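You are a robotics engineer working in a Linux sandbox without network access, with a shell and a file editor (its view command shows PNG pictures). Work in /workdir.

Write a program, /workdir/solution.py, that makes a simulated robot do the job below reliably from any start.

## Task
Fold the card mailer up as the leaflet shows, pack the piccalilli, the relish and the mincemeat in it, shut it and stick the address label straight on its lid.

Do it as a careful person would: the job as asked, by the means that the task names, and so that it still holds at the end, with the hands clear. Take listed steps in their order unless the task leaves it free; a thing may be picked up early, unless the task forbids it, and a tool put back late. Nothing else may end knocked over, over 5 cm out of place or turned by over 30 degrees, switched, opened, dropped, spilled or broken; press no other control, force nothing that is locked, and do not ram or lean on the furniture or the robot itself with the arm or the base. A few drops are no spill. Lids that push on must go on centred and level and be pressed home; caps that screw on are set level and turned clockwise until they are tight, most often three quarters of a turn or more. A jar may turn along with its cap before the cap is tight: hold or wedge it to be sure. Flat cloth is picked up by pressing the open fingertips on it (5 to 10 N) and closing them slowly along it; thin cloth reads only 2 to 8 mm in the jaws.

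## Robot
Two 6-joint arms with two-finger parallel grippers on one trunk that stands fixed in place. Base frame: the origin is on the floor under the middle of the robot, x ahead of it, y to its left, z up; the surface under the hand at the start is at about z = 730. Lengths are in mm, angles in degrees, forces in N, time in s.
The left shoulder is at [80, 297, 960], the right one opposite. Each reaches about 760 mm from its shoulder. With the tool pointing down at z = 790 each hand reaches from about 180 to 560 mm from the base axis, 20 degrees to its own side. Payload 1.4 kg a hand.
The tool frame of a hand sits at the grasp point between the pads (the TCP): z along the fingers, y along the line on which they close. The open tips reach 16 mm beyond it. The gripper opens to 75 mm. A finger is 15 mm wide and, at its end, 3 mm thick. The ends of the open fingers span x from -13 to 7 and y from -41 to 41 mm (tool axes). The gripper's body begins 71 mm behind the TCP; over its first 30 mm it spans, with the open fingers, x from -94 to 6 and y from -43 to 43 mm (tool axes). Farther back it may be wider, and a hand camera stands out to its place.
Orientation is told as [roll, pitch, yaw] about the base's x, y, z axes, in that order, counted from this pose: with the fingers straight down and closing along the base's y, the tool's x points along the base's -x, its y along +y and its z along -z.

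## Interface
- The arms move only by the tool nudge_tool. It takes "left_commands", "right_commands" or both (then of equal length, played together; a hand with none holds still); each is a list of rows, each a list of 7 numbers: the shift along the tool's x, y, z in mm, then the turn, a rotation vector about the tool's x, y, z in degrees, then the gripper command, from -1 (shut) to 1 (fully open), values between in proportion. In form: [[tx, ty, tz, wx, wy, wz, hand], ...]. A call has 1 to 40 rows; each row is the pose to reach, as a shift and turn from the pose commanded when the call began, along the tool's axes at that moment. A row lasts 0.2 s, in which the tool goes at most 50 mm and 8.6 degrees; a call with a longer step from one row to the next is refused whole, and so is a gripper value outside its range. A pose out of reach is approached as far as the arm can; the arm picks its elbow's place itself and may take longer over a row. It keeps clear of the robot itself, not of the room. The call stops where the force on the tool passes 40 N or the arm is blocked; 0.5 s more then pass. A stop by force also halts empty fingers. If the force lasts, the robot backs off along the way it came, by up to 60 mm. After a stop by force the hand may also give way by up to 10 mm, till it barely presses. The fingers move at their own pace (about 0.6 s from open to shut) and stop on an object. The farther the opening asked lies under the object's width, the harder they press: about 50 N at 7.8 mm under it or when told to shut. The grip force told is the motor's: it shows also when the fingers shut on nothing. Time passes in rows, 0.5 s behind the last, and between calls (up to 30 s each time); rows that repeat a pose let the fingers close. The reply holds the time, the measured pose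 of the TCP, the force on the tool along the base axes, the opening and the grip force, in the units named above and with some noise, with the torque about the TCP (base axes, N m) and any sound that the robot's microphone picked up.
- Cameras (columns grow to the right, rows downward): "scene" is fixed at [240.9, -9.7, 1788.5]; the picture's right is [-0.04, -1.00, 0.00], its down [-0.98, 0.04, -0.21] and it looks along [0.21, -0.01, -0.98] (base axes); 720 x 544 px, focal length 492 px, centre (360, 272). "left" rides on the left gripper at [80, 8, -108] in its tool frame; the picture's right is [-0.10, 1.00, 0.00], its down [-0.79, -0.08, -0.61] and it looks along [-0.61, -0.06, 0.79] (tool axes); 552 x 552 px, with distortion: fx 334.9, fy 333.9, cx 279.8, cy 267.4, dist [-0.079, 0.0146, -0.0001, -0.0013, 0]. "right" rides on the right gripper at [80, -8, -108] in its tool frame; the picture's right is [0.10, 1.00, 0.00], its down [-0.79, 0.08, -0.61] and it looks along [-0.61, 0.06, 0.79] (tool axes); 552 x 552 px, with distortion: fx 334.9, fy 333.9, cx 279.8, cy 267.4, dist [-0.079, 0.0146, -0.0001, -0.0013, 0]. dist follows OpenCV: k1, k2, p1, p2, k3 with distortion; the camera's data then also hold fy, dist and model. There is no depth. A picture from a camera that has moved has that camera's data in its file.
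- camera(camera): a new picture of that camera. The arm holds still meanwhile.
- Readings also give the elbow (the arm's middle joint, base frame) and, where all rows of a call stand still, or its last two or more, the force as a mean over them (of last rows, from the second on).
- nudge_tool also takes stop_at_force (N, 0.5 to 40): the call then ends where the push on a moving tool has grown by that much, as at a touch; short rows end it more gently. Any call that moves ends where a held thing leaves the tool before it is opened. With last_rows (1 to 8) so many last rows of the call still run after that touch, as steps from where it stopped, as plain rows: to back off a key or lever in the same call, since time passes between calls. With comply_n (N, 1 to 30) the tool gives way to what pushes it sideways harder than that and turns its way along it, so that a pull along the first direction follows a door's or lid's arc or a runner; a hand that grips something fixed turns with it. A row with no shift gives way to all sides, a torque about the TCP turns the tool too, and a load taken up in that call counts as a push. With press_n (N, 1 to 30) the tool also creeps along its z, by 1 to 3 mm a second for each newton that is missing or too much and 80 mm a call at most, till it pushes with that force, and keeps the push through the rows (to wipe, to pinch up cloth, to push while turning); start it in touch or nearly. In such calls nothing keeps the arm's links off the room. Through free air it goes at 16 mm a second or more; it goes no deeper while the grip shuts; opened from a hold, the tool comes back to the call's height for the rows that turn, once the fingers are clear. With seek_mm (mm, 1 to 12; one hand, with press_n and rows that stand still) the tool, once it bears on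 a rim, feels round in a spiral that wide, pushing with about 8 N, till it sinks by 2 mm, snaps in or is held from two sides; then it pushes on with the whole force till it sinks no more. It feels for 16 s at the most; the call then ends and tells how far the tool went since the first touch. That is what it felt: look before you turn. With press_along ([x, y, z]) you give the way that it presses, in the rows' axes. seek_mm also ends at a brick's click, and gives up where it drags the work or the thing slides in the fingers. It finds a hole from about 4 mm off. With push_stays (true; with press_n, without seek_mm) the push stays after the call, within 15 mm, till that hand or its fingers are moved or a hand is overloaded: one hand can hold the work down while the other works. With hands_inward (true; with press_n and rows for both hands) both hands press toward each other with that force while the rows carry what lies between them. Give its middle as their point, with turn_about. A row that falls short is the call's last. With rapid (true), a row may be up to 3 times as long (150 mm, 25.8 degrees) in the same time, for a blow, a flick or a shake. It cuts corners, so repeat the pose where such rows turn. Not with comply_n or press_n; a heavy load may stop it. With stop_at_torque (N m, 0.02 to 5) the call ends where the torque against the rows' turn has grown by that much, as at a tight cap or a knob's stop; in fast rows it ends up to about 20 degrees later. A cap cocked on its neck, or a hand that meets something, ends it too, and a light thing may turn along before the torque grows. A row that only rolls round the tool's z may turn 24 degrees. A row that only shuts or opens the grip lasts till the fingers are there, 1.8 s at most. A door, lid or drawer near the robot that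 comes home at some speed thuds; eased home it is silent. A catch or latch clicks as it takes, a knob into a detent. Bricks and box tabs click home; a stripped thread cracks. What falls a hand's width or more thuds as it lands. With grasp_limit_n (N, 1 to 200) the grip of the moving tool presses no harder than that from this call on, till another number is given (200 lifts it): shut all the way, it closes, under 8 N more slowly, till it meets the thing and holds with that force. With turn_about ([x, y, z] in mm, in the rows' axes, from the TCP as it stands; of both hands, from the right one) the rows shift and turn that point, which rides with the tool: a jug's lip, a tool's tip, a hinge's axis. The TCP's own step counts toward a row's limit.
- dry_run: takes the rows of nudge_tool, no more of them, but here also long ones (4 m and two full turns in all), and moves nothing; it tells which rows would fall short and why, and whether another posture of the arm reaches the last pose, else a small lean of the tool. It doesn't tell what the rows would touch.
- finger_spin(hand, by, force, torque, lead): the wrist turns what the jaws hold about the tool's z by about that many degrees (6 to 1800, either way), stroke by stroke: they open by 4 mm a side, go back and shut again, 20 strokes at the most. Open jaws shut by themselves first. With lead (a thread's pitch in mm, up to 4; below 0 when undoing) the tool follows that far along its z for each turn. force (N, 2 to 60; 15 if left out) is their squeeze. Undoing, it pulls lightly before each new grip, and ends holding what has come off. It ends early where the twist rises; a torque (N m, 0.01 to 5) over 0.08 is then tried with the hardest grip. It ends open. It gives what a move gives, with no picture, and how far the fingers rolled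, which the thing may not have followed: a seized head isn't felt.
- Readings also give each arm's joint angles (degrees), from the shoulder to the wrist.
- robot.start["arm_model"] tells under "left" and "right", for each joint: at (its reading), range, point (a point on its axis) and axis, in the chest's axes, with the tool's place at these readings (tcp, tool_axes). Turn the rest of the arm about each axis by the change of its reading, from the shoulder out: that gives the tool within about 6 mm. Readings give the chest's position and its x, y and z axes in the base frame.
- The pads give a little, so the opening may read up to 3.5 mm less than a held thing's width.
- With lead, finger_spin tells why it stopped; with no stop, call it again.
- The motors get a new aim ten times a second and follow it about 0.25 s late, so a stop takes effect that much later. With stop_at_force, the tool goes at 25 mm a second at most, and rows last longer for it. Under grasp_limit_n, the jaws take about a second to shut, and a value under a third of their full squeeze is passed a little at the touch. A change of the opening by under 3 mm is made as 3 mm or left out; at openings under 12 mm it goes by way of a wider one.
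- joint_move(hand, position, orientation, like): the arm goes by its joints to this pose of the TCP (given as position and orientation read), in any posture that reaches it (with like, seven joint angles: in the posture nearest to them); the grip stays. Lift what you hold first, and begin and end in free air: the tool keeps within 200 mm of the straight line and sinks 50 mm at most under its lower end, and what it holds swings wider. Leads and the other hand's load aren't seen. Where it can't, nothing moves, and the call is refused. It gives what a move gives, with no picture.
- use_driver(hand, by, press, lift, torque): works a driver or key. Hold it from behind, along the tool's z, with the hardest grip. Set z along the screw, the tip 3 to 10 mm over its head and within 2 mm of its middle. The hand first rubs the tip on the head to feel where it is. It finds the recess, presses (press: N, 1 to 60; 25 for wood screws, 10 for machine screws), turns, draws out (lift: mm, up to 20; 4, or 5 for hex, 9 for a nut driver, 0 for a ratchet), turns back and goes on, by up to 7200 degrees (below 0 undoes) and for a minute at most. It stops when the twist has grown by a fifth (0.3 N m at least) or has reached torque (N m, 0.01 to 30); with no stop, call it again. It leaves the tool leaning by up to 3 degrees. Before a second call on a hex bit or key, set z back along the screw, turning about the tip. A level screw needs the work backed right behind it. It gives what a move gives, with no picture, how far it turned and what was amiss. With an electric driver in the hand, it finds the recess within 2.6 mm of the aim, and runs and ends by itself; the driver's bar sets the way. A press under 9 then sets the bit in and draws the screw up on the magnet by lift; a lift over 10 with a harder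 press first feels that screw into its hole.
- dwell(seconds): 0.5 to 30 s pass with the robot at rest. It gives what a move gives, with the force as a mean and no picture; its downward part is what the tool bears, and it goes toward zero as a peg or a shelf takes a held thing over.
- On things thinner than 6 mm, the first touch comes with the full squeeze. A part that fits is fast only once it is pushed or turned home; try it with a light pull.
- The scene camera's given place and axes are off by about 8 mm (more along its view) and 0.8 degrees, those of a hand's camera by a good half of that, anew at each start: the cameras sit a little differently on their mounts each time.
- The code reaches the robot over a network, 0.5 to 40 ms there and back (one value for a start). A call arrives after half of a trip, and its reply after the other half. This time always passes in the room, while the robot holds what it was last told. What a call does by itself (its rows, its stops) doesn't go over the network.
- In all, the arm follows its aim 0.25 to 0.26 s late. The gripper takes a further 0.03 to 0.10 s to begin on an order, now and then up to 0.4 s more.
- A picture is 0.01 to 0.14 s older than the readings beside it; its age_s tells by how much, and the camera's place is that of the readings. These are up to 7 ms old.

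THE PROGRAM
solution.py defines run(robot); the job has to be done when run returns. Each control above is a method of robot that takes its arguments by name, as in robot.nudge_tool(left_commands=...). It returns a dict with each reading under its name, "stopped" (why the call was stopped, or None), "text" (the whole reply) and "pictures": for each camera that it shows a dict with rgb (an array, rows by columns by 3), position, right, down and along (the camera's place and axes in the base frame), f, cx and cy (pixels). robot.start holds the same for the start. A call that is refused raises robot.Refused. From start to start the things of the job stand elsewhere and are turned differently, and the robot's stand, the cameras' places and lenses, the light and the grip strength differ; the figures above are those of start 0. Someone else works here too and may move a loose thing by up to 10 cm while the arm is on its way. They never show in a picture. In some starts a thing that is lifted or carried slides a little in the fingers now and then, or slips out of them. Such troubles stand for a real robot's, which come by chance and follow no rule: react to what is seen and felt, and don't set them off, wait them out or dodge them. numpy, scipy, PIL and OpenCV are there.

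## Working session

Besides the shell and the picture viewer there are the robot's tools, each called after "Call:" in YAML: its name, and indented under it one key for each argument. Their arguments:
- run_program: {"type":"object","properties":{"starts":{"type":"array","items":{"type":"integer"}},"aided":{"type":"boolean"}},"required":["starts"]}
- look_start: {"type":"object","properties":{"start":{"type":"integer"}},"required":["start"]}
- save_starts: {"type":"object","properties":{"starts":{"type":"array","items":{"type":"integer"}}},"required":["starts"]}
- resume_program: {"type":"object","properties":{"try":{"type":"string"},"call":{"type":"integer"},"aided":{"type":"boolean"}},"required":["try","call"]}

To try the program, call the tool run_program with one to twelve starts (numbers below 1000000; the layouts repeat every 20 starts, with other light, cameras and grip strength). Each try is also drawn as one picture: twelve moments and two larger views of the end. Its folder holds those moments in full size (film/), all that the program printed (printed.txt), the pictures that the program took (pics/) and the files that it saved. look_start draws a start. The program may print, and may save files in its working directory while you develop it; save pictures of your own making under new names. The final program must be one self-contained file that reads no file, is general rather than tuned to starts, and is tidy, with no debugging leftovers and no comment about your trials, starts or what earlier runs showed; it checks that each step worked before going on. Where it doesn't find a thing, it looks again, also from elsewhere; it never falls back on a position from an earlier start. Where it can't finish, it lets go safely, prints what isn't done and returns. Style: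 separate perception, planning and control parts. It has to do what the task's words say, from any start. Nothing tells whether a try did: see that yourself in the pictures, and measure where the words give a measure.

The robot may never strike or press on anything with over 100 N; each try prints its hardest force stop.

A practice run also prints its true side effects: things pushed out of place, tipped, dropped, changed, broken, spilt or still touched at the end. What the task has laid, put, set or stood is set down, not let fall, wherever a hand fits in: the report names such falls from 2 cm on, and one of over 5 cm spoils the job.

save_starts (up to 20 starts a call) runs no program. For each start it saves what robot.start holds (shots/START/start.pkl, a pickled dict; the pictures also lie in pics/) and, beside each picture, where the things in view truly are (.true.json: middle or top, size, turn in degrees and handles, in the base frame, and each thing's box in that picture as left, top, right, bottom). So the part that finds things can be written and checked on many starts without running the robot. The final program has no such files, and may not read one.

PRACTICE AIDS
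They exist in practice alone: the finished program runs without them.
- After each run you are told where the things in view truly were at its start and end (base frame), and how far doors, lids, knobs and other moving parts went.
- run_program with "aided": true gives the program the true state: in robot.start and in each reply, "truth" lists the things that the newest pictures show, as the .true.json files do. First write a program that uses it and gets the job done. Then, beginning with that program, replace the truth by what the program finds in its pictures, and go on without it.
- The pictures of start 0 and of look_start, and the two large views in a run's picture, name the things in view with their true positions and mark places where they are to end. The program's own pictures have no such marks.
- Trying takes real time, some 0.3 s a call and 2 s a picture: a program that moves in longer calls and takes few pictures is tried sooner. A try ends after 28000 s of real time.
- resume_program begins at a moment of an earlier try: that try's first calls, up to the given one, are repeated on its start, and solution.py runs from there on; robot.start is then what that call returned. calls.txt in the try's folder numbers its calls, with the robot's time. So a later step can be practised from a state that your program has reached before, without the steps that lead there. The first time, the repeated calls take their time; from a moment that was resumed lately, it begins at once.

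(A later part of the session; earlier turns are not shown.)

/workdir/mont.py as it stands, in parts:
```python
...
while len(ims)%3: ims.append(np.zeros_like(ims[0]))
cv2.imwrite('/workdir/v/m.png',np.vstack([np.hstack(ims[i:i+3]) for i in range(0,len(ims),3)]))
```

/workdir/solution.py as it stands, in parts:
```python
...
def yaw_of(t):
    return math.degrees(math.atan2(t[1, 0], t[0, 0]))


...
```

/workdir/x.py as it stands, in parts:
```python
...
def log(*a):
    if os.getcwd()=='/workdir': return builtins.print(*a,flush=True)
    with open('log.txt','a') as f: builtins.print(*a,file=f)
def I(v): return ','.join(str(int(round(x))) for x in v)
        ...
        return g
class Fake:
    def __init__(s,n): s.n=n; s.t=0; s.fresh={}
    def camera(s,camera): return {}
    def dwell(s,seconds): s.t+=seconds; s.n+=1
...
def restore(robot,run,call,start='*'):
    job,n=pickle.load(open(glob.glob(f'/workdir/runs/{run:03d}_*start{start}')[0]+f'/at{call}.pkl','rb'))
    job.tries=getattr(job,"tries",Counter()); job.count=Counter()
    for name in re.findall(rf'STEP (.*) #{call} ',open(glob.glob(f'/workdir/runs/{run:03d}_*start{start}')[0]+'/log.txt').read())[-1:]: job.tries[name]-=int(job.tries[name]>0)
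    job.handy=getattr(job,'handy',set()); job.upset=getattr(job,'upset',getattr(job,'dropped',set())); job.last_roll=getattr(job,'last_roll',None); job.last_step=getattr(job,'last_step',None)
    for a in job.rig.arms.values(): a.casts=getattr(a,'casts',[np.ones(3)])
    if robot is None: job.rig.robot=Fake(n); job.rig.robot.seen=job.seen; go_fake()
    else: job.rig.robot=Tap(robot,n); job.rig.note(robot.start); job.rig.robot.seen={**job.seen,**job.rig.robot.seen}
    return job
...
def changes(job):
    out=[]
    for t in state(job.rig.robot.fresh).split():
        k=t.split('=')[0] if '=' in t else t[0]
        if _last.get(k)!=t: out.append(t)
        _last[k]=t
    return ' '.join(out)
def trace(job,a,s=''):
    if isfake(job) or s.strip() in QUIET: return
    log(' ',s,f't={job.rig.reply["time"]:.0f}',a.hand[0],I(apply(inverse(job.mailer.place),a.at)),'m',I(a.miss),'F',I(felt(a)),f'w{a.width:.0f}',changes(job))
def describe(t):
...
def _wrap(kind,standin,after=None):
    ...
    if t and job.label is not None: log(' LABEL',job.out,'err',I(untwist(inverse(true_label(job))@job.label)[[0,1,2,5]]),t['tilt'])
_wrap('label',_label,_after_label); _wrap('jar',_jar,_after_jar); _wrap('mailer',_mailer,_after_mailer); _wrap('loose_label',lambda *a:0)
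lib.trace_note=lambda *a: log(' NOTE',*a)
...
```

Call:
run_program:
  starts: [410,411,412,413,414,415,416,417,418,419]

```text
start 410: the program ran to its end; ended at 1501 s after 700 calls; force stops 0; side effects: none; picture: runs/122_start410/film.png
truly, at the start (base frame, mm): card mailer middle [391.0, -155.0, 740.0], turned -91.0 degrees; piccalilli middle [318.0, 29.0, 758.0], turned -95.0 degrees; card mailer inside top [395.0, -155.0, 742.0], turned -91.0 degrees; relish middle [359.0, 141.0, 758.0], turned 171.0 degrees; mincemeat middle [625.0, 185.0, 758.0], turned -104.0 degrees; address label middle [499.0, -492.0, 814.0], turned -91.0 degrees; card mailer right front ear middle [312.0, -263.0, 740.0], turned to -0.0 degrees (shut 90.0, open 0.0); card mailer front wall middle [313.0, -153.0, 740.0], turned to 0.0 degrees (shut 90.0, open 0.0); card mailer right outer wall middle [388.0, -272.0, 740.0], turned to 0.0 degrees (shut 90.0, open 0.0); card mailer right wall top middle [387.0, -302.0, 740.0], turned to -0.0 degrees (shut 90.0, open 0.0); card mailer right inner wall middle [387.0, -331.0, 740.0], turned to -0.0 degrees (shut 90.0, open 0.0); card mailer right back ear middle [465.0, -266.0, 740.0], turned to 0.0 degrees (shut 90.0, open 0.0); parcel project board middle [458.0, -156.0, 734.0], turned -91.0 degrees; card mailer back wall middle [469.0, -157.0, 740.0], turned to -0.0 degrees (shut 90.0, open 0.0); card mailer left front ear middle [316.0, -44.0, 740.0], turned to -0.0 degrees (shut 90.0, open 0.0); card mailer left outer wall middle [393.0, -37.0, 740.0], turned to 0.0 degrees (shut 90.0, open 0.0)
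truly, at the end (base frame, mm): address label middle [385.0, 19.0, 793.0], turned -92.0 degrees; label feeder middle [552.0, -494.0, 776.0], turned -91.0 degrees; card mailer left wall top middle [385.0, 127.0, 793.0], turned to 90.7 degrees (shut 90.0, open 0.0); card mailer left outer wall middle [385.0, 131.0, 767.0], turned to 89.5 degrees (shut 90.0, open 0.0); card mailer left lid wing middle [386.0, 118.0, 772.0], turned to 92.6 degrees (shut 90.0, open 0.0)
truly, parts that move: card mailer right front ear turns from 90 (shut) to 0 (open) degrees: -0 at the start, -5.2 to 164.3 on the way, 89.4 at the end; card mailer front wall turns from 90 (shut) to 0 (open) degrees: 0 at the start, 0 to 137.1 on the way, 89.3 at the end; card mailer right outer wall turns from 90 (shut) to 0 (open) degrees: 0 at the start, 0 to 90.6 on the way, 89.5 at the end; card mailer right wall top turns from 90 (shut) to 0 (open) degrees: -0 at the start, -0 to 97.9 on the way, 90.2 at the end; card mailer right inner wall turns from 90 (shut) to 0 (open) degrees: -0 at the start, -0 to 105.6 on the way, 89.1 at the end; card mailer right back ear turns from 90 (shut) to 0 (open) degrees: 0 at the start, -35.6 to 167.8 on the way, 89.4 at the end; card mailer back wall turns from 90 (shut) to 0 (open) degrees: -0 at the start, -0 to 151 on the way, 91.2 at the end; card mailer left front ear turns from 90 (shut) to 0 (open) degrees: -0 at the start, -5.2 to 171 on the way, 89.4 at the end
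Could not stick the label on: the label is not in the hand.
The mailer is folded, packed, shut and labelled.

start 411: the program ran to its end; ended at 1647 s after 788 calls; force stops 0; side effects: none; picture: runs/122_start411/film.png
truly, at the start (base frame, mm): card mailer middle [402.0, -32.0, 740.0], turned -91.0 degrees; piccalilli middle [368.0, 295.0, 758.0], turned 176.0 degrees; card mailer inside top [406.0, -32.0, 742.0], turned -91.0 degrees; relish middle [497.0, 307.0, 758.0], turned -91.0 degrees; mincemeat middle [634.0, 323.0, 758.0], turned -16.0 degrees; address label middle [514.0, -368.0, 814.0], turned -91.0 degrees; card mailer front wall middle [324.0, -31.0, 740.0], turned to 0.0 degrees (shut 90.0, open 0.0); card mailer right front ear middle [324.0, -141.0, 740.0], turned to -0.0 degrees (shut 90.0, open 0.0); card mailer left front ear middle [326.0, 79.0, 740.0], turned to -0.0 degrees (shut 90.0, open 0.0); card mailer right outer wall middle [401.0, -149.0, 740.0], turned to 0.0 degrees (shut 90.0, open 0.0); card mailer left outer wall middle [403.0, 86.0, 740.0], turned to 0.0 degrees (shut 90.0, open 0.0); card mailer right wall top middle [400.0, -179.0, 740.0], turned to -0.0 degrees (shut 90.0, open 0.0); card mailer left wall top middle [403.0, 116.0, 740.0], turned to -0.0 degrees (shut 90.0, open 0.0); parcel project board middle [469.0, -32.0, 734.0], turned -91.0 degrees; card mailer back wall middle [480.0, -32.0, 740.0], turned to -0.0 degrees (shut 90.0, open 0.0); card mailer right inner wall middle [400.0, -208.0, 740.0], turned to -0.0 degrees (shut 90.0, open 0.0)
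truly, at the end (base frame, mm): card mailer middle [361.0, -56.0, 740.0], turned -104.0 degrees; piccalilli middle [346.0, -62.0, 761.0], turned 128.0 degrees; card mailer inside top [364.0, -57.0, 742.0], turned -104.0 degrees; relish middle [491.0, 214.0, 758.0], turned 5.0 degrees; mincemeat middle [507.0, 304.0, 758.0], turned -16.0 degrees; address label middle [514.0, -368.0, 814.0], turned -91.0 degrees; label feeder middle [566.0, -368.0, 776.0], turned -91.0 degrees; card mailer right lid wing middle [408.0, -169.0, 840.0], turned to -0.3 degrees (shut 90.0, open 0.0); card mailer right wall top middle [340.0, -141.0, 794.0], turned to 80.6 degrees (shut 90.0, open 0.0); card mailer right outer wall middle [339.0, -145.0, 767.0], turned to 89.5 degrees (shut 90.0, open 0.0); card mailer right inner wall middle [341.0, -138.0, 769.0], turned to 98.5 degrees (shut 90.0, open 0.0)
truly, parts that move: card mailer front wall turns from 90 (shut) to 0 (open) degrees: 0 at the start, 0 to 134.9 on the way, 89.8 at the end; card mailer right front ear turns from 90 (shut) to 0 (open) degrees: -0 at the start, -1.2 to 165.8 on the way, 89.4 at the end; card mailer left front ear turns from 90 (shut) to 0 (open) degrees: -0 at the start, -1.2 to 161.2 on the way, 89.4 at the end; card mailer right outer wall turns from 90 (shut) to 0 (open) degrees: 0 at the start, 0 to 90.5 on the way, 89.5 at the end; card mailer left outer wall turns from 90 (shut) to 0 (open) degrees: 0 at the start, -1.9 to 90.6 on the way, 89.5 at the end; card mailer right wall top turns from 90 (shut) to 0 (open) degrees: -0 at the start, -0 to 98.8 on the way, 80.6 at the end; card mailer left wall top turns from 90 (shut) to 0 (open) degrees: -0 at the start, -0.6 to 99.1 on the way, 94.5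 at the end; card mailer back wall turns from 90 (shut) to 0 (open) degrees: -0 at the start, -0 to 152.2 on the way, 89.7 at the end
Could not pack the relish: the right hand is held up on its way.
Could not pack the relish: the right hand is held up on its way.
Could not pack the relish: the right hand is held up on its way.
Could not pack the mincemeat: the mincemeat meets something on its way down.
Could not pack the relish: the right hand is held up on its way.
Could not pack the relish: the right hand is held up on its way.
Not done: pack the relish; pack the mincemeat; fold the left wing; fold the right wing; fold the tuck flap; shut the lid; stick the label on.

start 412: the program ran to its end; ended at 1468 s after 699 calls; force stops 0; side effects: none; picture: runs/122_start412/film.png
truly, at the start (base frame, mm): card mailer middle [445.0, -100.0, 740.0], turned -90.0 degrees; piccalilli middle [369.0, 154.0, 758.0], turned 127.0 degrees; card mailer inside top [449.0, -100.0, 742.0], turned -90.0 degrees; relish middle [446.0, 166.0, 758.0], turned -111.0 degrees; mincemeat middle [722.0, 193.0, 755.0], turned -115.0 degrees; address label middle [561.0, -435.0, 814.0], turned -90.0 degrees; card mailer right front ear middle [368.0, -210.0, 740.0], turned to -0.0 degrees (shut 90.0, open 0.0); card mailer front wall middle [367.0, -100.0, 740.0], turned to 0.0 degrees (shut 90.0, open 0.0); card mailer right outer wall middle [445.0, -218.0, 740.0], turned to 0.0 degrees (shut 90.0, open 0.0); card mailer right wall top middle [445.0, -247.0, 740.0], turned to -0.0 degrees (shut 90.0, open 0.0); card mailer right inner wall middle [445.0, -276.0, 740.0], turned to -0.0 degrees (shut 90.0, open 0.0); card mailer right back ear middle [522.0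, -210.0, 740.0], turned to 0.0 degrees (shut 90.0, open 0.0); parcel project board middle [512.0, -100.0, 734.0], turned -90.0 degrees; card mailer left front ear middle [368.0, 10.0, 740.0], turned to -0.0 degrees (shut 90.0, open 0.0); card mailer back wall middle [523.0, -100.0, 740.0], turned to -0.0 degrees (shut 90.0, open 0.0); card mailer left outer wall middle [445.0, 17.0, 740.0], turned to 0.0 degrees (shut 90.0, open 0.0)
truly, at the end (base frame, mm): address label middle [376.0, 25.0, 793.0], turned -87.0 degrees; label feeder middle [613.0, -436.0, 776.0], turned -89.0 degrees; card mailer left wall top middle [384.0, 131.0, 794.0], turned to 89.4 degrees (shut 90.0, open 0.0); card mailer left outer wall middle [384.0, 134.0, 767.0], turned to 89.5 degrees (shut 90.0, open 0.0); card mailer left inner wall middle [384.0, 127.0, 768.0], turned to 89.8 degrees (shut 90.0, open 0.0); card mailer left lid wing middle [385.0, 121.0, 772.0], turned to 93.7 degrees (shut 90.0, open 0.0)
truly, parts that move: card mailer right front ear turns from 90 (shut) to 0 (open) degrees: -0 at the start, -1.9 to 156.3 on the way, 89.4 at the end; card mailer front wall turns from 90 (shut) to 0 (open) degrees: 0 at the start, 0 to 135.3 on the way, 89.3 at the end; card mailer right outer wall turns from 90 (shut) to 0 (open) degrees: 0 at the start, 0 to 90.5 on the way, 89.5 at the end; card mailer right wall top turns from 90 (shut) to 0 (open) degrees: -0 at the start, -0 to 98.5 on the way, 89.8 at the end; card mailer right inner wall turns from 90 (shut) to 0 (open) degrees: -0 at the start, -0 to 107.5 on the way, 89.4 at the end; card mailer right back ear turns from 90 (shut) to 0 (open) degrees: 0 at the start, -32.9 to 146.1 on the way, 89.4 at the end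; card mailer left front ear turns from 90 (shut) to 0 (open) degrees: -0 at the start, -1.9 to 158.7 on the way, 89.4 at the end; card mailer back wall turns from 90 (shut) to 0 (open) degrees: -0 at the start, -0 to 150.2 on the way, 91.2 at the end
Could not move the piccalilli aside: the piccalilli is no longer where it was.
Could not pack the mincemeat: the mincemeat is no longer where it was.
Could not pack the mincemeat: the mincemeat is no longer where it was.
The mailer is folded, packed, shut and labelled.

start 413: the program ran to its end; ended at 1363 s after 620 calls; force stops 0; side effects: none; picture: runs/122_start413/film.png
truly, at the start (base frame, mm): card mailer middle [344.0, -69.0, 740.0], turned -91.0 degrees; piccalilli middle [273.0, 247.0, 758.0], turned 4.0 degrees; card mailer inside top [348.0, -69.0, 742.0], turned -91.0 degrees; relish middle [334.0, 321.0, 758.0], turned -52.0 degrees; mincemeat middle [577.0, 270.0, 758.0], turned 14.0 degrees; address label middle [455.0, -406.0, 814.0], turned -91.0 degrees; card mailer front wall middle [266.0, -68.0, 740.0], turned to 0.0 degrees (shut 90.0, open 0.0); card mailer left inner wall middle [347.0, 107.0, 740.0], turned to -0.0 degrees (shut 90.0, open 0.0); card mailer left wall top middle [346.0, 78.0, 740.0], turned to -0.0 degrees (shut 90.0, open 0.0); card mailer right outer wall middle [342.0, -187.0, 740.0], turned to 0.0 degrees (shut 90.0, open 0.0); card mailer back wall middle [422.0, -71.0, 740.0], turned to -0.0 degrees (shut 90.0, open 0.0); card mailer right front ear middle [266.0, -178.0, 740.0], turned to -0.0 degrees (shut 90.0, open 0.0); parcel project board middle [411.0, -70.0, 734.0], turned -91.0 degrees; card mailer left outer wall middle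 [346.0, 48.0, 740.0], turned to 0.0 degrees (shut 90.0, open 0.0); card mailer left front ear middle [269.0, 42.0, 740.0], turned to -0.0 degrees (shut 90.0, open 0.0); card mailer right wall top middle [342.0, -217.0, 740.0], turned to -0.0 degrees (shut 90.0, open 0.0)
truly, at the end (base frame, mm): address label middle [384.0, 18.0, 793.0], turned -89.0 degrees; label feeder middle [507.0, -407.0, 776.0], turned -91.0 degrees; card mailer left wall top middle [384.0, 128.0, 794.0], turned to 81.6 degrees (shut 90.0, open 0.0); card mailer left outer wall middle [384.0, 131.0, 767.0], turned to 89.5 degrees (shut 90.0, open 0.0); card mailer left inner wall middle [384.0, 124.0, 769.0], turned to 97.5 degrees (shut 90.0, open 0.0); card mailer left lid wing middle [385.0, 119.0, 772.0], turned to 93.9 degrees (shut 90.0, open 0.0)
truly, parts that move: card mailer front wall turns from 90 (shut) to 0 (open) degrees: 0 at the start, 0 to 136.7 on the way, 89.3 at the end; card mailer left inner wall turns from 90 (shut) to 0 (open) degrees: -0 at the start, -0 to 110.5 on the way, 97.5 at the end; card mailer left wall top turns from 90 (shut) to 0 (open) degrees: -0 at the start, -0.3 to 99.1 on the way, 81.6 at the end; card mailer right outer wall turns from 90 (shut) to 0 (open) degrees: 0 at the start, 0 to 90.5 on the way, 89.5 at the end; card mailer back wall turns from 90 (shut) to 0 (open) degrees: -0 at the start, -0 to 150.7 on the way, 91.2 at the end; card mailer right front ear turns from 90 (shut) to 0 (open) degrees: -0 at the start, -4.3 to 158.6 on the way, 89.4 at the end; card mailer left outer wall turns from 90 (shut) to 0 (open) degrees: 0 at the start, -0.9 to 90.6 on the way, 89.5 at the end; card mailer left front ear turns from 90 (shut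) to 0 (open) degrees: -0 at the start, -4.3 to 159.2 on the way, 89.4 at the end
The mailer is folded, packed, shut and labelled.

start 414: the program ran to its end; ended at 1639 s after 756 calls; force stops 0; side effects: none; picture: runs/122_start414/film.png
truly, at the start (base frame, mm): card mailer middle [351.0, -105.0, 740.0], turned -89.0 degrees; piccalilli middle [290.0, 232.0, 758.0], turned 161.0 degrees; card mailer inside top [355.0, -105.0, 742.0], turned -89.0 degrees; relish middle [438.0, 340.0, 755.0], turned -14.0 degrees; mincemeat middle [599.0, 225.0, 758.0], turned -38.0 degrees; address label middle [472.0, -438.0, 814.0], turned -89.0 degrees; card mailer right outer wall middle [353.0, -222.0, 740.0], turned to 0.0 degrees (shut 90.0, open 0.0); card mailer left inner wall middle [349.0, 72.0, 740.0], turned to -0.0 degrees (shut 90.0, open 0.0); card mailer right wall top middle [354.0, -252.0, 740.0], turned to -0.0 degrees (shut 90.0, open 0.0); card mailer right back ear middle [430.0, -213.0, 740.0], turned to 0.0 degrees (shut 90.0, open 0.0); card mailer left wall top middle [349.0, 43.0, 740.0], turned to -0.0 degrees (shut 90.0, open 0.0); card mailer right inner wall middle [354.0, -281.0, 740.0], turned to -0.0 degrees (shut 90.0, open 0.0); card mailer left outer wall middle [350.0, 13.0, 740.0], turned to 0.0 degrees (shut 90.0, open 0.0); card mailer left front ear middle [273.0, 4.0, 740.0], turned to -0.0 degrees (shut 90.0, open 0.0); card mailer right front ear middle [276.0, -216.0, 740.0], turned to -0.0 degrees (shut 90.0, open 0.0); card mailer back wall middle [430.0, -103.0, 740.0], turned to -0.0 degrees (shut 90.0, open 0.0)
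truly, at the end (base frame, mm): address label middle [383.0, 21.0, 793.0], turned -89.0 degrees; label feeder middle [524.0, -437.0, 776.0], turned -89.0 degrees; card mailer left wall top middle [385.0, 129.0, 794.0], turned to 89.6 degrees (shut 90.0, open 0.0); card mailer left outer wall middle [385.0, 132.0, 767.0], turned to 89.5 degrees (shut 90.0, open 0.0); card mailer left lid wing middle [386.0, 120.0, 772.0], turned to 93.1 degrees (shut 90.0, open 0.0)
truly, parts that move: card mailer right outer wall turns from 90 (shut) to 0 (open) degrees: 0 at the start, 0 to 90.5 on the way, 89.5 at the end; card mailer left inner wall turns from 90 (shut) to 0 (open) degrees: -0 at the start, -0 to 108.5 on the way, 89.6 at the end; card mailer right wall top turns from 90 (shut) to 0 (open) degrees: -0 at the start, -0 to 97.4 on the way, 85.9 at the end; card mailer right back ear turns from 90 (shut) to 0 (open) degrees: 0 at the start, -34.9 to 159.7 on the way, 89.4 at the end; card mailer left wall top turns from 90 (shut) to 0 (open) degrees: -0 at the start, -0.4 to 99.2 on the way, 89.6 at the end; card mailer right inner wall turns from 90 (shut) to 0 (open) degrees: -0 at the start, -0 to 108.6 on the way, 93.3 at the end; card mailer left outer wall turns from 90 (shut) to 0 (open) degrees: 0 at the start, -0.8 to 90.5 on the way, 89.5 at the end; card mailer left front ear turns from 90 (shut) to 0 (open) degrees: -0 at the start, -4.9 to 161.2 on the way, 89.4 at the end
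Could not pack the relish: the right hand is held up on its way.
Could not pack the mincemeat: the mincemeat is no longer where it was.
The mailer is folded, packed, shut and labelled.

start 415: the program ran to its end; ended at 1367 s after 634 calls; force stops 0; side effects: none; picture: runs/122_start415/film.png
truly, at the start (base frame, mm): card mailer middle [401.0, 22.0, 740.0], turned -91.0 degrees; piccalilli middle [306.0, 264.0, 758.0], turned 97.0 degrees; card mailer inside top [405.0, 22.0, 742.0], turned -91.0 degrees; relish middle [340.0, 346.0, 758.0], turned 78.0 degrees; mincemeat middle [582.0, 310.0, 758.0], turned -76.0 degrees; address label middle [513.0, -314.0, 814.0], turned -91.0 degrees; card mailer left inner wall middle [404.0, 199.0, 740.0], turned to -0.0 degrees (shut 90.0, open 0.0); card mailer left front ear middle [326.0, 133.0, 740.0], turned to -0.0 degrees (shut 90.0, open 0.0); card mailer left wall top middle [403.0, 170.0, 740.0], turned to -0.0 degrees (shut 90.0, open 0.0); card mailer left outer wall middle [403.0, 140.0, 740.0], turned to 0.0 degrees (shut 90.0, open 0.0); card mailer left back ear middle [479.0, 131.0, 740.0], turned to 0.0 degrees (shut 90.0, open 0.0); card mailer front wall middle [323.0, 23.0, 740.0], turned to 0.0 degrees (shut 90.0, open 0.0); label feeder middle [565.0, -315.0, 776.0], turned -91.0 degrees; card mailer right inner wall middle [399.0, -154.0, 740.0], turned to -0.0 degrees (shut 90.0, open 0.0); card mailer left lid wing middle [558.0, 119.0, 740.0], turned to 0.0 degrees (shut 90.0, open 0.0); parcel project board middle [468.0, 22.0, 734.0], turned -91.0 degrees
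truly, at the end (base frame, mm): address label middle [385.0, 16.0, 793.0], turned -86.0 degrees; label feeder middle [565.0, -315.0, 776.0], turned -91.0 degrees; card mailer left wall top middle [384.0, 126.0, 793.0], turned to 90.9 degrees (shut 90.0, open 0.0); card mailer left outer wall middle [384.0, 130.0, 767.0], turned to 89.5 degrees (shut 90.0, open 0.0); card mailer left inner wall middle [384.0, 122.0, 768.0], turned to 88.3 degrees (shut 90.0, open 0.0); card mailer left lid wing middle [385.0, 117.0, 772.0], turned to 92.3 degrees (shut 90.0, open 0.0)
truly, parts that move: card mailer left inner wall turns from 90 (shut) to 0 (open) degrees: -0 at the start, -0 to 108 on the way, 88.3 at the end; card mailer left front ear turns from 90 (shut) to 0 (open) degrees: -0 at the start, -2.1 to 164.7 on the way, 89.5 at the end; card mailer left wall top turns from 90 (shut) to 0 (open) degrees: -0 at the start, -0.4 to 99.1 on the way, 90.9 at the end; card mailer left outer wall turns from 90 (shut) to 0 (open) degrees: 0 at the start, -1.7 to 90.5 on the way, 89.5 at the end; card mailer left back ear turns from 90 (shut) to 0 (open) degrees: 0 at the start, -40.1 to 144.6 on the way, 89.4 at the end; card mailer front wall turns from 90 (shut) to 0 (open) degrees: 0 at the start, 0 to 135.4 on the way, 89.3 at the end; card mailer right inner wall turns from 90 (shut) to 0 (open) degrees: -0 at the start, -0 to 108.3 on the way, 88.2 at the end; card mailer left lid wing turns from 90 (shut) to 0 (open) degrees: 0 at the start, 0 to 158.4 on the way, 92.3 at the end
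Could not move the piccalilli aside: the piccalilli is not in the hand.
The mailer is folded, packed, shut and labelled.

start 416: the program ran to its end; ended at 1766 s after 849 calls; force stops 0; side effects: none; picture: runs/122_start416/film.png
truly, at the start (base frame, mm): card mailer middle [285.0, -53.0, 740.0], turned -90.0 degrees; piccalilli middle [245.0, 297.0, 758.0], turned 142.0 degrees; card mailer inside top [289.0, -53.0, 742.0], turned -90.0 degrees; relish middle [209.0, 186.0, 758.0], turned 102.0 degrees; mincemeat middle [515.0, 282.0, 758.0], turned 1.0 degrees; address label middle [399.0, -389.0, 814.0], turned -90.0 degrees; card mailer left inner wall middle [287.0, 123.0, 740.0], turned to -0.0 degrees (shut 90.0, open 0.0); card mailer left wall top middle [286.0, 94.0, 740.0], turned to -0.0 degrees (shut 90.0, open 0.0); card mailer right back ear middle [361.0, -164.0, 740.0], turned to 0.0 degrees (shut 90.0, open 0.0); card mailer right outer wall middle [285.0, -171.0, 740.0], turned to 0.0 degrees (shut 90.0, open 0.0); card mailer left outer wall middle [286.0, 64.0, 740.0], turned to 0.0 degrees (shut 90.0, open 0.0); card mailer back wall middle [364.0, -54.0, 740.0], turned to -0.0 degrees (shut 90.0, open 0.0); parcel project board middle [352.0, -54.0, 734.0], turned -90.0 degrees; card mailer right wall top middle [284.0, -201.0, 740.0], turned to -0.0 degrees (shut 90.0, open 0.0); card mailer left back ear middle [363.0, 56.0, 740.0], turned to 0.0 degrees (shut 90.0, open 0.0); card mailer right inner wall middle [284.0, -230.0, 740.0], turned to -0.0 degrees (shut 90.0, open 0.0)
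truly, at the end (base frame, mm): card mailer middle [367.0, -9.0, 740.0], turned -90.0 degrees; piccalilli middle [245.0, 297.0, 758.0], turned 142.0 degrees; card mailer inside top [371.0, -9.0, 742.0], turned -90.0 degrees; mincemeat middle [515.0, 282.0, 758.0], turned 1.0 degrees; address label middle [399.0, -389.0, 814.0], turned -90.0 degrees; label feeder middle [451.0, -390.0, 776.0], turned -90.0 degrees; card mailer right inner wall middle [367.0, -112.0, 797.0], turned to 80.3 degrees (shut 90.0, open 0.0); card mailer right outer wall middle [367.0, -117.0, 761.0], turned to 49.4 degrees (shut 90.0, open 0.0); card mailer right lid wing middle [435.0, -107.0, 841.0], turned to 8.1 degrees (shut 90.0, open 0.0)
truly, parts that move: card mailer left inner wall turns from 90 (shut) to 0 (open) degrees: -0 at the start, -0 to 107.7 on the way, 88 at the end; card mailer left wall top turns from 90 (shut) to 0 (open) degrees: -0 at the start, -0.3 to 99 on the way, 91.2 at the end; card mailer right back ear turns from 90 (shut) to 0 (open) degrees: 0 at the start, -32.2 to 157.6 on the way, 89 at the end; card mailer right outer wall turns from 90 (shut) to 0 (open) degrees: 0 at the start, 0 to 91 on the way, 49.4 at the end; card mailer left outer wall turns from 90 (shut) to 0 (open) degrees: 0 at the start, -0.2 to 90.5 on the way, 89.5 at the end; card mailer back wall turns from 90 (shut) to 0 (open) degrees: -0 at the start, -0 to 149.9 on the way, 90.8 at the end; card mailer right wall top turns from 90 (shut) to 0 (open) degrees: -0 at the start, -10.1 to 67.8 on the way, 28.1 at the end; card mailer left back ear turns from 90 (shut) to 0 (open) degrees: 0 at the start, -29.5 to 154 on the way, 89.4 at the end
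Could not fold the right wall: the flap is caught between the fingers.
Not done: fold the right wall; pack the piccalilli; pack the relish; pack the mincemeat; fold the left wing; fold the right wing; fold the tuck flap; shut the lid; stick the label on.

start 417: the program ran to its end; ended at 1408 s after 653 calls; force stops 0; side effects: none; picture: runs/122_start417/film.png
truly, at the start (base frame, mm): card mailer middle [386.0, 6.0, 740.0], turned -89.0 degrees; piccalilli middle [308.0, 261.0, 758.0], turned -16.0 degrees; card mailer inside top [390.0, 6.0, 742.0], turned -89.0 degrees; relish middle [486.0, 203.0, 758.0], turned 110.0 degrees; mincemeat middle [657.0, 334.0, 755.0], turned -104.0 degrees; address label middle [507.0, -327.0, 814.0], turned -89.0 degrees; card mailer right front ear middle [311.0, -105.0, 740.0], turned to -0.0 degrees (shut 90.0, open 0.0); card mailer front wall middle [308.0, 5.0, 740.0], turned to 0.0 degrees (shut 90.0, open 0.0); card mailer right outer wall middle [388.0, -112.0, 740.0], turned to 0.0 degrees (shut 90.0, open 0.0); card mailer right wall top middle [388.0, -141.0, 740.0], turned to -0.0 degrees (shut 90.0, open 0.0); card mailer right inner wall middle [389.0, -170.0, 740.0], turned to -0.0 degrees (shut 90.0, open 0.0); card mailer left front ear middle [308.0, 114.0, 740.0], turned to -0.0 degrees (shut 90.0, open 0.0); card mailer right back ear middle [464.0, -103.0, 740.0], turned to 0.0 degrees (shut 90.0, open 0.0); parcel project board middle [453.0, 7.0, 734.0], turned -89.0 degrees; card mailer back wall middle [464.0, 7.0, 740.0], turned to -0.0 degrees (shut 90.0, open 0.0); card mailer left outer wall middle [384.0, 123.0, 740.0], turned to 0.0 degrees (shut 90.0, open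 0.0)
truly, at the end (base frame, mm): address label middle [382.0, 21.0, 793.0], turned -78.0 degrees; label feeder middle [561.0, -327.0, 776.0], turned -88.0 degrees; card mailer left wall top middle [384.0, 128.0, 793.0], turned to 91.1 degrees (shut 90.0, open 0.0); card mailer left outer wall middle [384.0, 131.0, 767.0], turned to 89.5 degrees (shut 90.0, open 0.0); card mailer left inner wall middle [384.0, 124.0, 768.0], turned to 88.1 degrees (shut 90.0, open 0.0); card mailer left lid wing middle [384.0, 119.0, 772.0], turned to 92.4 degrees (shut 90.0, open 0.0)
truly, parts that move: card mailer right front ear turns from 90 (shut) to 0 (open) degrees: -0 at the start, -0.9 to 154.2 on the way, 89.4 at the end; card mailer front wall turns from 90 (shut) to 0 (open) degrees: 0 at the start, 0 to 134.7 on the way, 89.3 at the end; card mailer right outer wall turns from 90 (shut) to 0 (open) degrees: 0 at the start, 0 to 90.5 on the way, 89.5 at the end; card mailer right wall top turns from 90 (shut) to 0 (open) degrees: -0 at the start, -0.1 to 98.7 on the way, 84.3 at the end; card mailer right inner wall turns from 90 (shut) to 0 (open) degrees: -0 at the start, -0 to 110.4 on the way, 94.9 at the end; card mailer left front ear turns from 90 (shut) to 0 (open) degrees: -0 at the start, -0.9 to 160.7 on the way, 89.5 at the end; card mailer right back ear turns from 90 (shut) to 0 (open) degrees: 0 at the start, -31.8 to 158.8 on the way, 89.4 at the end; card mailer back wall turns from 90 (shut) to 0 (open) degrees: -0 at the start, -0 to 149.9 on the way, 91.2 at the end
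The mailer is folded, packed, shut and labelled.

start 418: the program ran to its end; ended at 1419 s after 660 calls; force stops 0; side effects: none; picture: runs/122_start418/film.png
truly, at the start (base frame, mm): card mailer middle [342.0, -103.0, 740.0], turned -91.0 degrees; piccalilli middle [247.0, 82.0, 758.0], turned -139.0 degrees; card mailer inside top [346.0, -103.0, 742.0], turned -91.0 degrees; relish middle [355.0, 170.0, 758.0], turned 42.0 degrees; mincemeat middle [577.0, 227.0, 758.0], turned 164.0 degrees; address label middle [454.0, -439.0, 814.0], turned -91.0 degrees; card mailer right front ear middle [264.0, -212.0, 740.0], turned to -0.0 degrees (shut 90.0, open 0.0); card mailer front wall middle [264.0, -102.0, 740.0], turned to 0.0 degrees (shut 90.0, open 0.0); card mailer right outer wall middle [341.0, -220.0, 740.0], turned to 0.0 degrees (shut 90.0, open 0.0); card mailer right wall top middle [340.0, -250.0, 740.0], turned to -0.0 degrees (shut 90.0, open 0.0); card mailer right inner wall middle [340.0, -279.0, 740.0], turned to -0.0 degrees (shut 90.0, open 0.0); card mailer right back ear middle [417.0, -213.0, 740.0], turned to 0.0 degrees (shut 90.0, open 0.0); card mailer back wall middle [420.0, -104.0, 740.0], turned to -0.0 degrees (shut 90.0, open 0.0); parcel project board middle [409.0, -104.0, 734.0], turned -91.0 degrees; card mailer left front ear middle [266.0, 8.0, 740.0], turned to -0.0 degrees (shut 90.0, open 0.0); card mailer left outer wall middle [343.0, 15.0, 740.0], turned to 0.0 degrees (shut 90.0, open 0.0)
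truly, at the end (base frame, mm): address label middle [382.0, 23.0, 793.0], turned -86.0 degrees; label feeder middle [507.0, -441.0, 776.0], turned -89.0 degrees; card mailer left wall top middle [381.0, 129.0, 794.0], turned to 90.0 degrees (shut 90.0, open 0.0); card mailer left outer wall middle [381.0, 132.0, 767.0], turned to 89.5 degrees (shut 90.0, open 0.0); card mailer left lid wing middle [382.0, 120.0, 772.0], turned to 92.1 degrees (shut 90.0, open 0.0)
truly, parts that move: card mailer right front ear turns from 90 (shut) to 0 (open) degrees: -0 at the start, -2.8 to 158.4 on the way, 89.4 at the end; card mailer front wall turns from 90 (shut) to 0 (open) degrees: 0 at the start, 0 to 135.8 on the way, 89.3 at the end; card mailer right outer wall turns from 90 (shut) to 0 (open) degrees: 0 at the start, 0 to 90.5 on the way, 89.5 at the end; card mailer right wall top turns from 90 (shut) to 0 (open) degrees: -0 at the start, -0 to 97.7 on the way, 89.6 at the end; card mailer right inner wall turns from 90 (shut) to 0 (open) degrees: -0 at the start, -0 to 109.1 on the way, 89.7 at the end; card mailer right back ear turns from 90 (shut) to 0 (open) degrees: 0 at the start, -35.7 to 164.3 on the way, 89.4 at the end; card mailer back wall turns from 90 (shut) to 0 (open) degrees: -0 at the start, -0 to 151 on the way, 91.2 at the end; card mailer left front ear turns from 90 (shut) to 0 (open) degrees: -0 at the start, -2.8 to 162 on the way, 89.4 at the end
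The mailer is folded, packed, shut and labelled.

start 419: the program ran to its end; ended at 1500 s after 690 calls; force stops 0; side effects: none; picture: runs/122_start419/film.png
truly, at the start (base frame, mm): card mailer middle [349.0, -146.0, 740.0], turned -91.0 degrees; piccalilli middle [315.0, 107.0, 758.0], turned -44.0 degrees; card mailer inside top [353.0, -146.0, 742.0], turned -91.0 degrees; relish middle [324.0, 216.0, 758.0], turned 76.0 degrees; mincemeat middle [626.0, 152.0, 756.0], turned 11.0 degrees; address label middle [461.0, -482.0, 814.0], turned -91.0 degrees; card mailer left inner wall middle [351.0, 30.0, 740.0], turned to -0.0 degrees (shut 90.0, open 0.0); card mailer left wall top middle [350.0, 1.0, 740.0], turned to -0.0 degrees (shut 90.0, open 0.0); card mailer left front ear middle [273.0, -35.0, 740.0], turned to -0.0 degrees (shut 90.0, open 0.0); card mailer left outer wall middle [350.0, -29.0, 740.0], turned to 0.0 degrees (shut 90.0, open 0.0); card mailer front wall middle [271.0, -145.0, 740.0], turned to 0.0 degrees (shut 90.0, open 0.0); card mailer right front ear middle [271.0, -255.0, 740.0], turned to -0.0 degrees (shut 90.0, open 0.0); card mailer right outer wall middle [347.0, -264.0, 740.0], turned to 0.0 degrees (shut 90.0, open 0.0); card mailer left back ear middle [427.0, -37.0, 740.0], turned to 0.0 degrees (shut 90.0, open 0.0); card mailer back wall middle [427.0, -147.0, 740.0], turned to -0.0 degrees (shut 90.0, open 0.0); parcel project board middle [416.0, -147.0, 734.0], turned -91.0 degrees
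truly, at the end (base frame, mm): address label middle [383.0, 22.0, 793.0], turned -93.0 degrees; label feeder middle [513.0, -483.0, 776.0], turned -90.0 degrees; card mailer left wall top middle [381.0, 127.0, 793.0], turned to 91.3 degrees (shut 90.0, open 0.0); card mailer left outer wall middle [381.0, 130.0, 767.0], turned to 89.5 degrees (shut 90.0, open 0.0); card mailer left inner wall middle [381.0, 123.0, 768.0], turned to 87.9 degrees (shut 90.0, open 0.0); card mailer left lid wing middle [382.0, 118.0, 772.0], turned to 91.4 degrees (shut 90.0, open 0.0); parcel project board middle [416.0, -147.0, 734.0], turned -91.0 degrees
truly, parts that move: card mailer left inner wall turns from 90 (shut) to 0 (open) degrees: -0 at the start, -0 to 108.4 on the way, 87.9 at the end; card mailer left wall top turns from 90 (shut) to 0 (open) degrees: -0 at the start, -0.3 to 99.4 on the way, 91.3 at the end; card mailer left front ear turns from 90 (shut) to 0 (open) degrees: -0 at the start, -5.5 to 157 on the way, 89.4 at the end; card mailer left outer wall turns from 90 (shut) to 0 (open) degrees: 0 at the start, -1.3 to 90.5 on the way, 89.5 at the end; card mailer front wall turns from 90 (shut) to 0 (open) degrees: 0 at the start, 0 to 137.3 on the way, 89.3 at the end; card mailer right front ear turns from 90 (shut) to 0 (open) degrees: -0 at the start, -5.5 to 158 on the way, 89.4 at the end; card mailer right outer wall turns from 90 (shut) to 0 (open) degrees: 0 at the start, 0 to 90.5 on the way, 89.5 at the end; card mailer left back ear turns from 90 (shut) to 0 (open) degrees: 0 at the start, -36 to 157.5 on the way, 89.4 at the end
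Could not stick the label on: the label is not in the hand.
The mailer is folded, packed, shut and labelled.
```

```bash
cd /workdir; for s in 411 416 417; do ls runs/122_start$s/pics/*.png | xargs -n1 basename | sed -E 's/.png//; s/_(.).*/\1/' | awk -v s=$s '(s==411&&$1+0>400)||(s==416&&$1+0>230)||(s==417&&$1+0>600)' | tr '\n' ' '; echo; done; grep -h "held up" runs/1[01]*/log.txt | sort | uniq -c; sed -n '/    def send(self/,/^$/p' src/c_ctl.py
```

```text
430l 431r 433l 437l 460l 463l 464r 466l 472l 508l 509r 511l 514l 553l 554r 568l 569r 571l 577l 611l 612r 626l 627r 629l 635l 657l 660l 661r 675l 676r 678l 680l 690l 692l 695l 713r 720l 721r 723r 726l 728l 730l 732l 734l 736l 741l 752l 754l 756l 758l 763l 799l 800r 802l 804l 806l 812l 848l 849r 
234l 235r 256l 257r 286l 287r 303l 304r 330l 331r 349l 350r 407l 408r 422l 423r 460l 461r 481l 482r 522l 523r 563l 564r 607l 608r 650l 651r 694l 695r 737l 738r 773l 774r 828l 829r 867l 868r 907l 908r 
604l 605r 625l 626r 662l 663r 665r 680l 683l 687l 706l 707r 708l 710r 
      1 PRINT Could not pack the relish: the right hand is held up on its way.
    def send(self, commands, **options):
        """Runs lists of commanded poses, one for each arm, row by row together; tells the row that failed, if any."""
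        count = max(len(c) for c in commands.values())
        for first in range(0, count, 40):
            rows = {}
            for arm, poses in commands.items():
                part = [poses[min(i, len(poses) - 1)] for i in range(first, min(first + 40, count))]
                rows[arm.hand + "_commands"] = [[*map(float, untwist(inverse(arm.told) @ t)), float(arm.opening / 37.5 - 1)]
                                                for t in part]
                arm.told = part[-1]
            reply = self.note(self.robot.nudge_tool(**rows, **options))
            if reply["stopped"] or "out of reach" in reply["text"]:
                for arm in self.arms.values() if reply["stopped"] else commands:
                    arm.restart()
                    arm.unsure, self.stops[arm] = True, arm.pose
                row = re.search(r"row (\d+)", reply["text"])
                return first + (int(row[1]) - 1 if row else 0)
        return None
```

```bash
cd /workdir && cat > crop.py <<'E'
import sys,cv2,numpy as np,glob
# crop.py cols size RUN:pic[:x,y,s] ...
ims=[]; cols,size=int(sys.argv[1]),int(sys.argv[2]); box=(0,0,552)
for a in sys.argv[3:]:
    p=a.split(':')
    if p[0]: d=glob.glob('/workdir/runs/'+p[0].replace('/','_start'))[0]
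    if len(p)>2: box=tuple(map(int,p[2].split(',')))
    im=cv2.imread((glob.glob(f'{d}/pics/{p[1]}_*.png')+glob.glob(f'{d}/film/{p[1]}_*.png'))[0]); x,y,s=box
    im=cv2.resize(im[y:y+s,x:x+s],(size,size),interpolation=cv2.INTER_CUBIC); cv2.putText(im,p[1],(5,20),0,.7,(0,255,255),2); ims.append(im)
while len(ims)%cols: ims.append(np.zeros_like(ims[0]))
cv2.imwrite('/workdir/v/m.png',np.vstack([np.hstack(ims[i:i+cols]) for i in range(0,len(ims),cols)]))
E
python crop.py 5 330 122/417:680:180,90,200 :683 :687 :708 :710:100,0,350 122/416:257:130,0,300 :287 :304 :331 :350 :408 :423 :461 :482 :908
```

```text
(no output)
```

View /workdir/v/m.png

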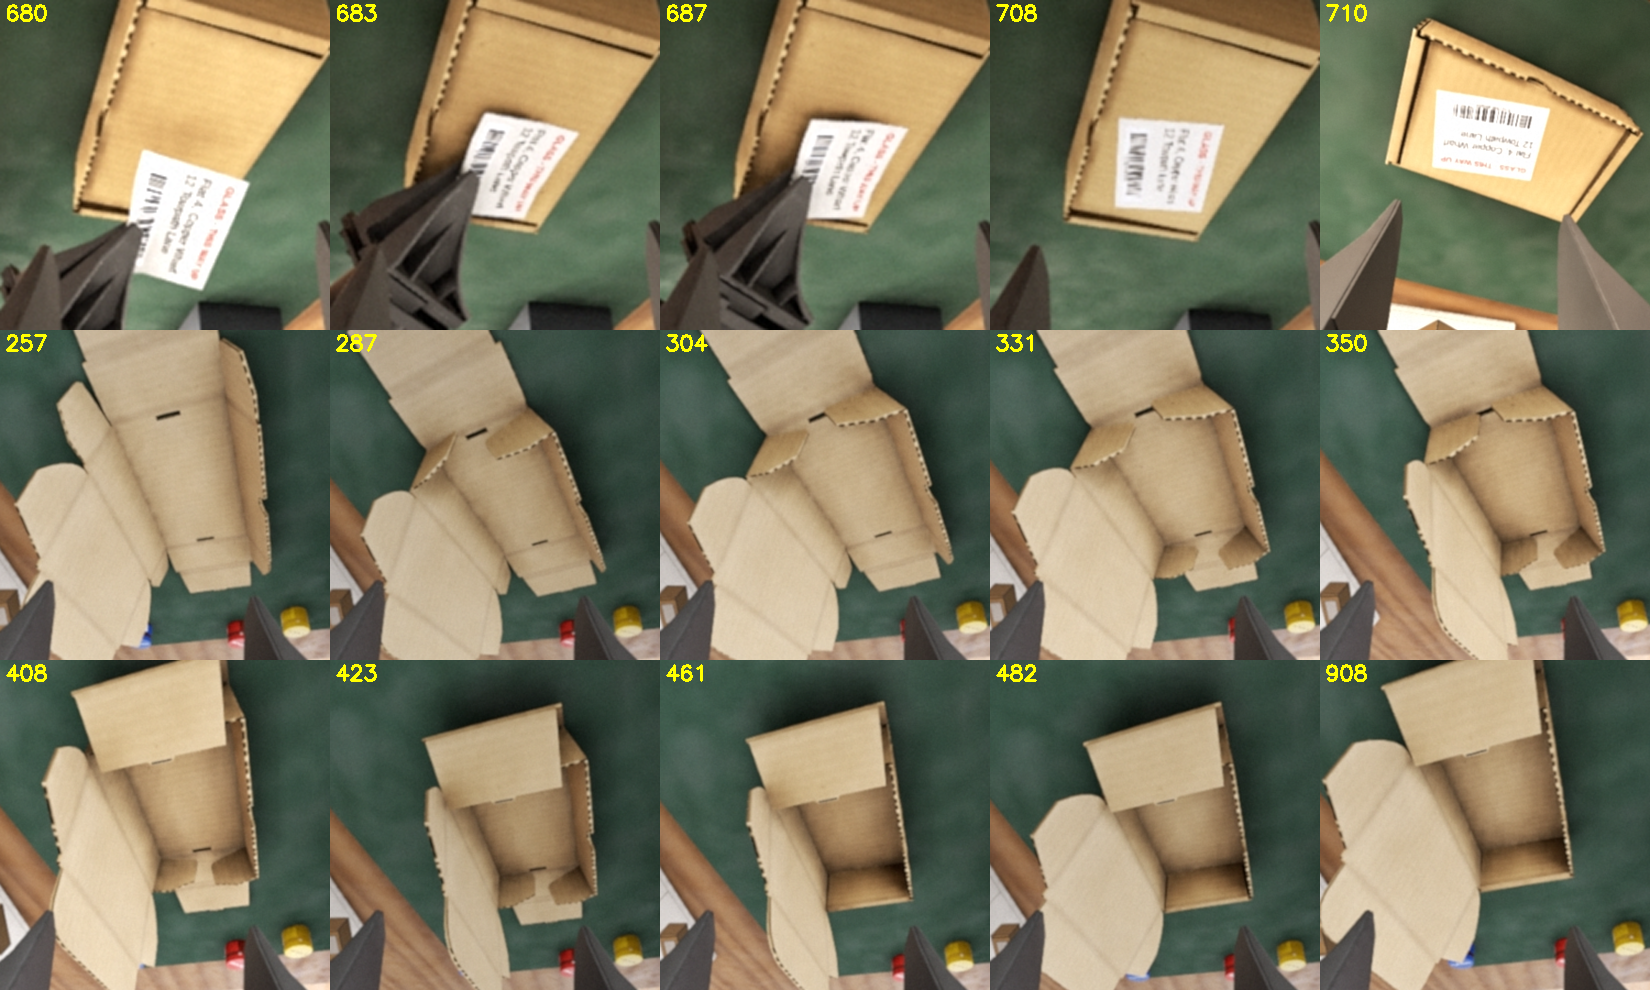

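```bash
cd /workdir && cp dev_solution.py solution.py && sed -n '/    def fold_side(self/,/^    # ---/p' src/e_job.py; sed -n '/^def rolled/,/^JAR_SLOTS/p' src/d_plan.py; python - <<'E'
s=open('x.py').read()
s=s.replace("f'w{a.width:.0f}',changes(job))","f'w{a.width:.0f}',changes(job),*labelstate(job))")
s=s.replace("def trace(job,a,s=''):","""def labelstate(job):
    t=job.rig.robot.fresh.get('address label')
    return ['L',I(t['centre']),t['yaw'],t['tilt']] if t and job.last_step=='stick the label on' else []
def trace(job,a,s=''):""")
s=s.replace("_wrap('loose_label',lambda *a:0)","_wrap('loose_label',lambda *a:0,lambda job,*a:log('  true',*labelstate(job),'M',round(yaw_of(job.mailer.place),1)))")
s=s.replace("class Fake:\n","class Fake:\n    Refused=KeyboardInterrupt\n")
open('x.py','w').write(s)
E
```

```text
    def fold_side(self, side):
        """Folds a side wall while the other hand holds the mailer by the front wall, or by the other side wall."""
        arm, holder = self.rig.arms[side], self.rig.arms[other_side(side)]
        mailer, last = self.mailer.bent({"front wall": 90}), is_locked(self.mailer, holder.hand)
        place = packing_place(self.board) if last else work_place(self.board, mailer)
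        there = mailer.moved(clear_of_jars(place, self.jars.values(), arm.side))
        strokes, self.last_roll = self.side_strokes(side, there), (side, self.rig.clicks)
        self.roll_side_wall(side, strokes, self.bring(holder, there, strokes, ["side" if last else "front"], 6))
        if last:
            self.go(arm, watch_pose(arm, self.mailer.moved(place)), 75)
            self.idle.add(arm)
            self.carry(holder, place)
        self.put_down(holder)
        self.observe(side_angles(side, 90, 180))

    def lean_back(self, angle, expected):
        """Pushes the upright lid back, out of the hands' way. The back wall leans with it unless a side wall holds it."""
        arm, holder, touches = self.right, self.left, lid_back(self.mailer, angle)
        spots = ("base", (-22, -8), (20, 45)) if held_square(self.mailer) else ("left outer wall", (-20, 0), (160, 180))
        hold, (tools,) = self.plan_hold([self.stroke(arm, touches)], pressing(self.mailer, *spots, 14))
        self.hold(holder, hold, 14)
        self.go(arm, drawn_back(tools[0], 30), 0)
        self.sweep(arm, touches, tools)
        self.set_crease(arm, 2)
        self.back_off(arm, tools[-2:0:-1])
        self.let_go(holder)
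        self.observe(expected)

    # ------------------------------------------------------------------ the jars
def rolled(mailer, side, outer, roll):
    return mailer.bent(side_angles(side, outer, roll))


def roll_of(mailer, side):
    return mailer.angles[side + " wall top"] + mailer.angles[side + " inner wall"]


def heeled(mailer, side, angle):
    """The mailer with one side raised, resting on the end of the other side's flap or on that side's wall."""
    s = SIDES[side]
    far = 92 if mailer.angles[other_side(side) + " outer wall"] > 45 else 202
    return mailer.moved(mailer.place @ about(vec(0, -s * far, -THICK), s * X, angle))


def side_touches(mailer, side, x, steps):
    """Touches of the outer finger at a side flap. A step gives the fingertip's place (out, up), the hand's lean and
    opening, its force (inward, downward), and the angles that the flap then has."""
    s = SIDES[side]
    inward = mailer.direction("base", -s * Y)

    def leaning(angle):
        def cost(turns):
            off = np.degrees(np.arcsin(-s * turns[:, 2, 1])) - angle
            return np.where((s * turns[:, :, 1] @ inward < 0) & (np.abs(off) < 3), 0.1 * off ** 2, np.inf)
        return cost

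    return [Touch(mailer.point("base", x, s * out, up), 0 * Z, rolled(mailer, side, outer, roll), push * inward - press * Z,
                  width, s, 0.0, leaning(lean)) for out, up, lean, width, push, press, outer, roll in steps]


ROLL_FLAT_SIDE = ((184, 6, 52, 0, 0, 0, 30, 0), (128, 10, 52, 0, 0, 0, 40, 30), (136, 17, 52, 28, 0, 0, 60, 30),
                  (142, 30, 52, 54, 0, 0, 78, 20), (138, 38, 52, 72, 0, 0, 88, 20), (118, 33, 52, 72, 1.2, 0.9, 90, 40),
                  (103, 23, 52, 71, 1.1, 1.6, 90, 62), (97, 14, 40, 62, 0, 2, 90, 92), (96, 10, 27, 53, 0, 2.5, 90, 116))
ROLL_BENT_SIDE = ((146, 34, 52, 75, 0, 0, 52, 107), (128, 36, 52, 75, 0, 0, 52, 107), (110, 35, 52, 75, 2, 0, 70, 107),
                  (95, 34, 48, 75, 4, 0, 90, 107), (95, 32, 34, 60, 4, 0, 90, 107), (95, 28, 24, 46, 3, 1, 90, 110),
                  (95, 17, 20, 44, 1, 2, 90, 122))
ASTRIDE_SIDE = ((101, 30, 0, 28, 0, 0, 90, 180), (101, 8, 0, 28, 0, 0, 90, 180))
CLOSE_SIDE = ((95, 7, 15, 40, 0, 3, 90, 140), (95, 5, 3, 26, 0, 3, 90, 160), (94, 6, 0, 10.2, 0, 3, 90, 180))


def roll_steps(mailer, side):
    if is_locked(mailer, side):
        return ASTRIDE_SIDE + CLOSE_SIDE[-1:]
    return (ROLL_BENT_SIDE if roll_of(mailer, side) > 50 else ROLL_FLAT_SIDE) + CLOSE_SIDE


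def wall_top_touch(mailer, side):
    """The fingertips, a little apart, press the rolled wall down so that its tab clicks into the floor."""
    across = mailer.direction("base", Y)
    return Touch(mailer.point("base", -14, SIDES[side] * 85.5, 55), -Z, rolled(mailer, side, 90, 180), -12 * Z, 5.0,
                 liking=lambda turns: np.where(np.abs(turns[:, :, 2] @ across) < 0.1, 0.0, np.inf))


JAR_SLOTS = dict(zip(JARS, ((18, 0), (-2, -43), (-2, 43))))
```

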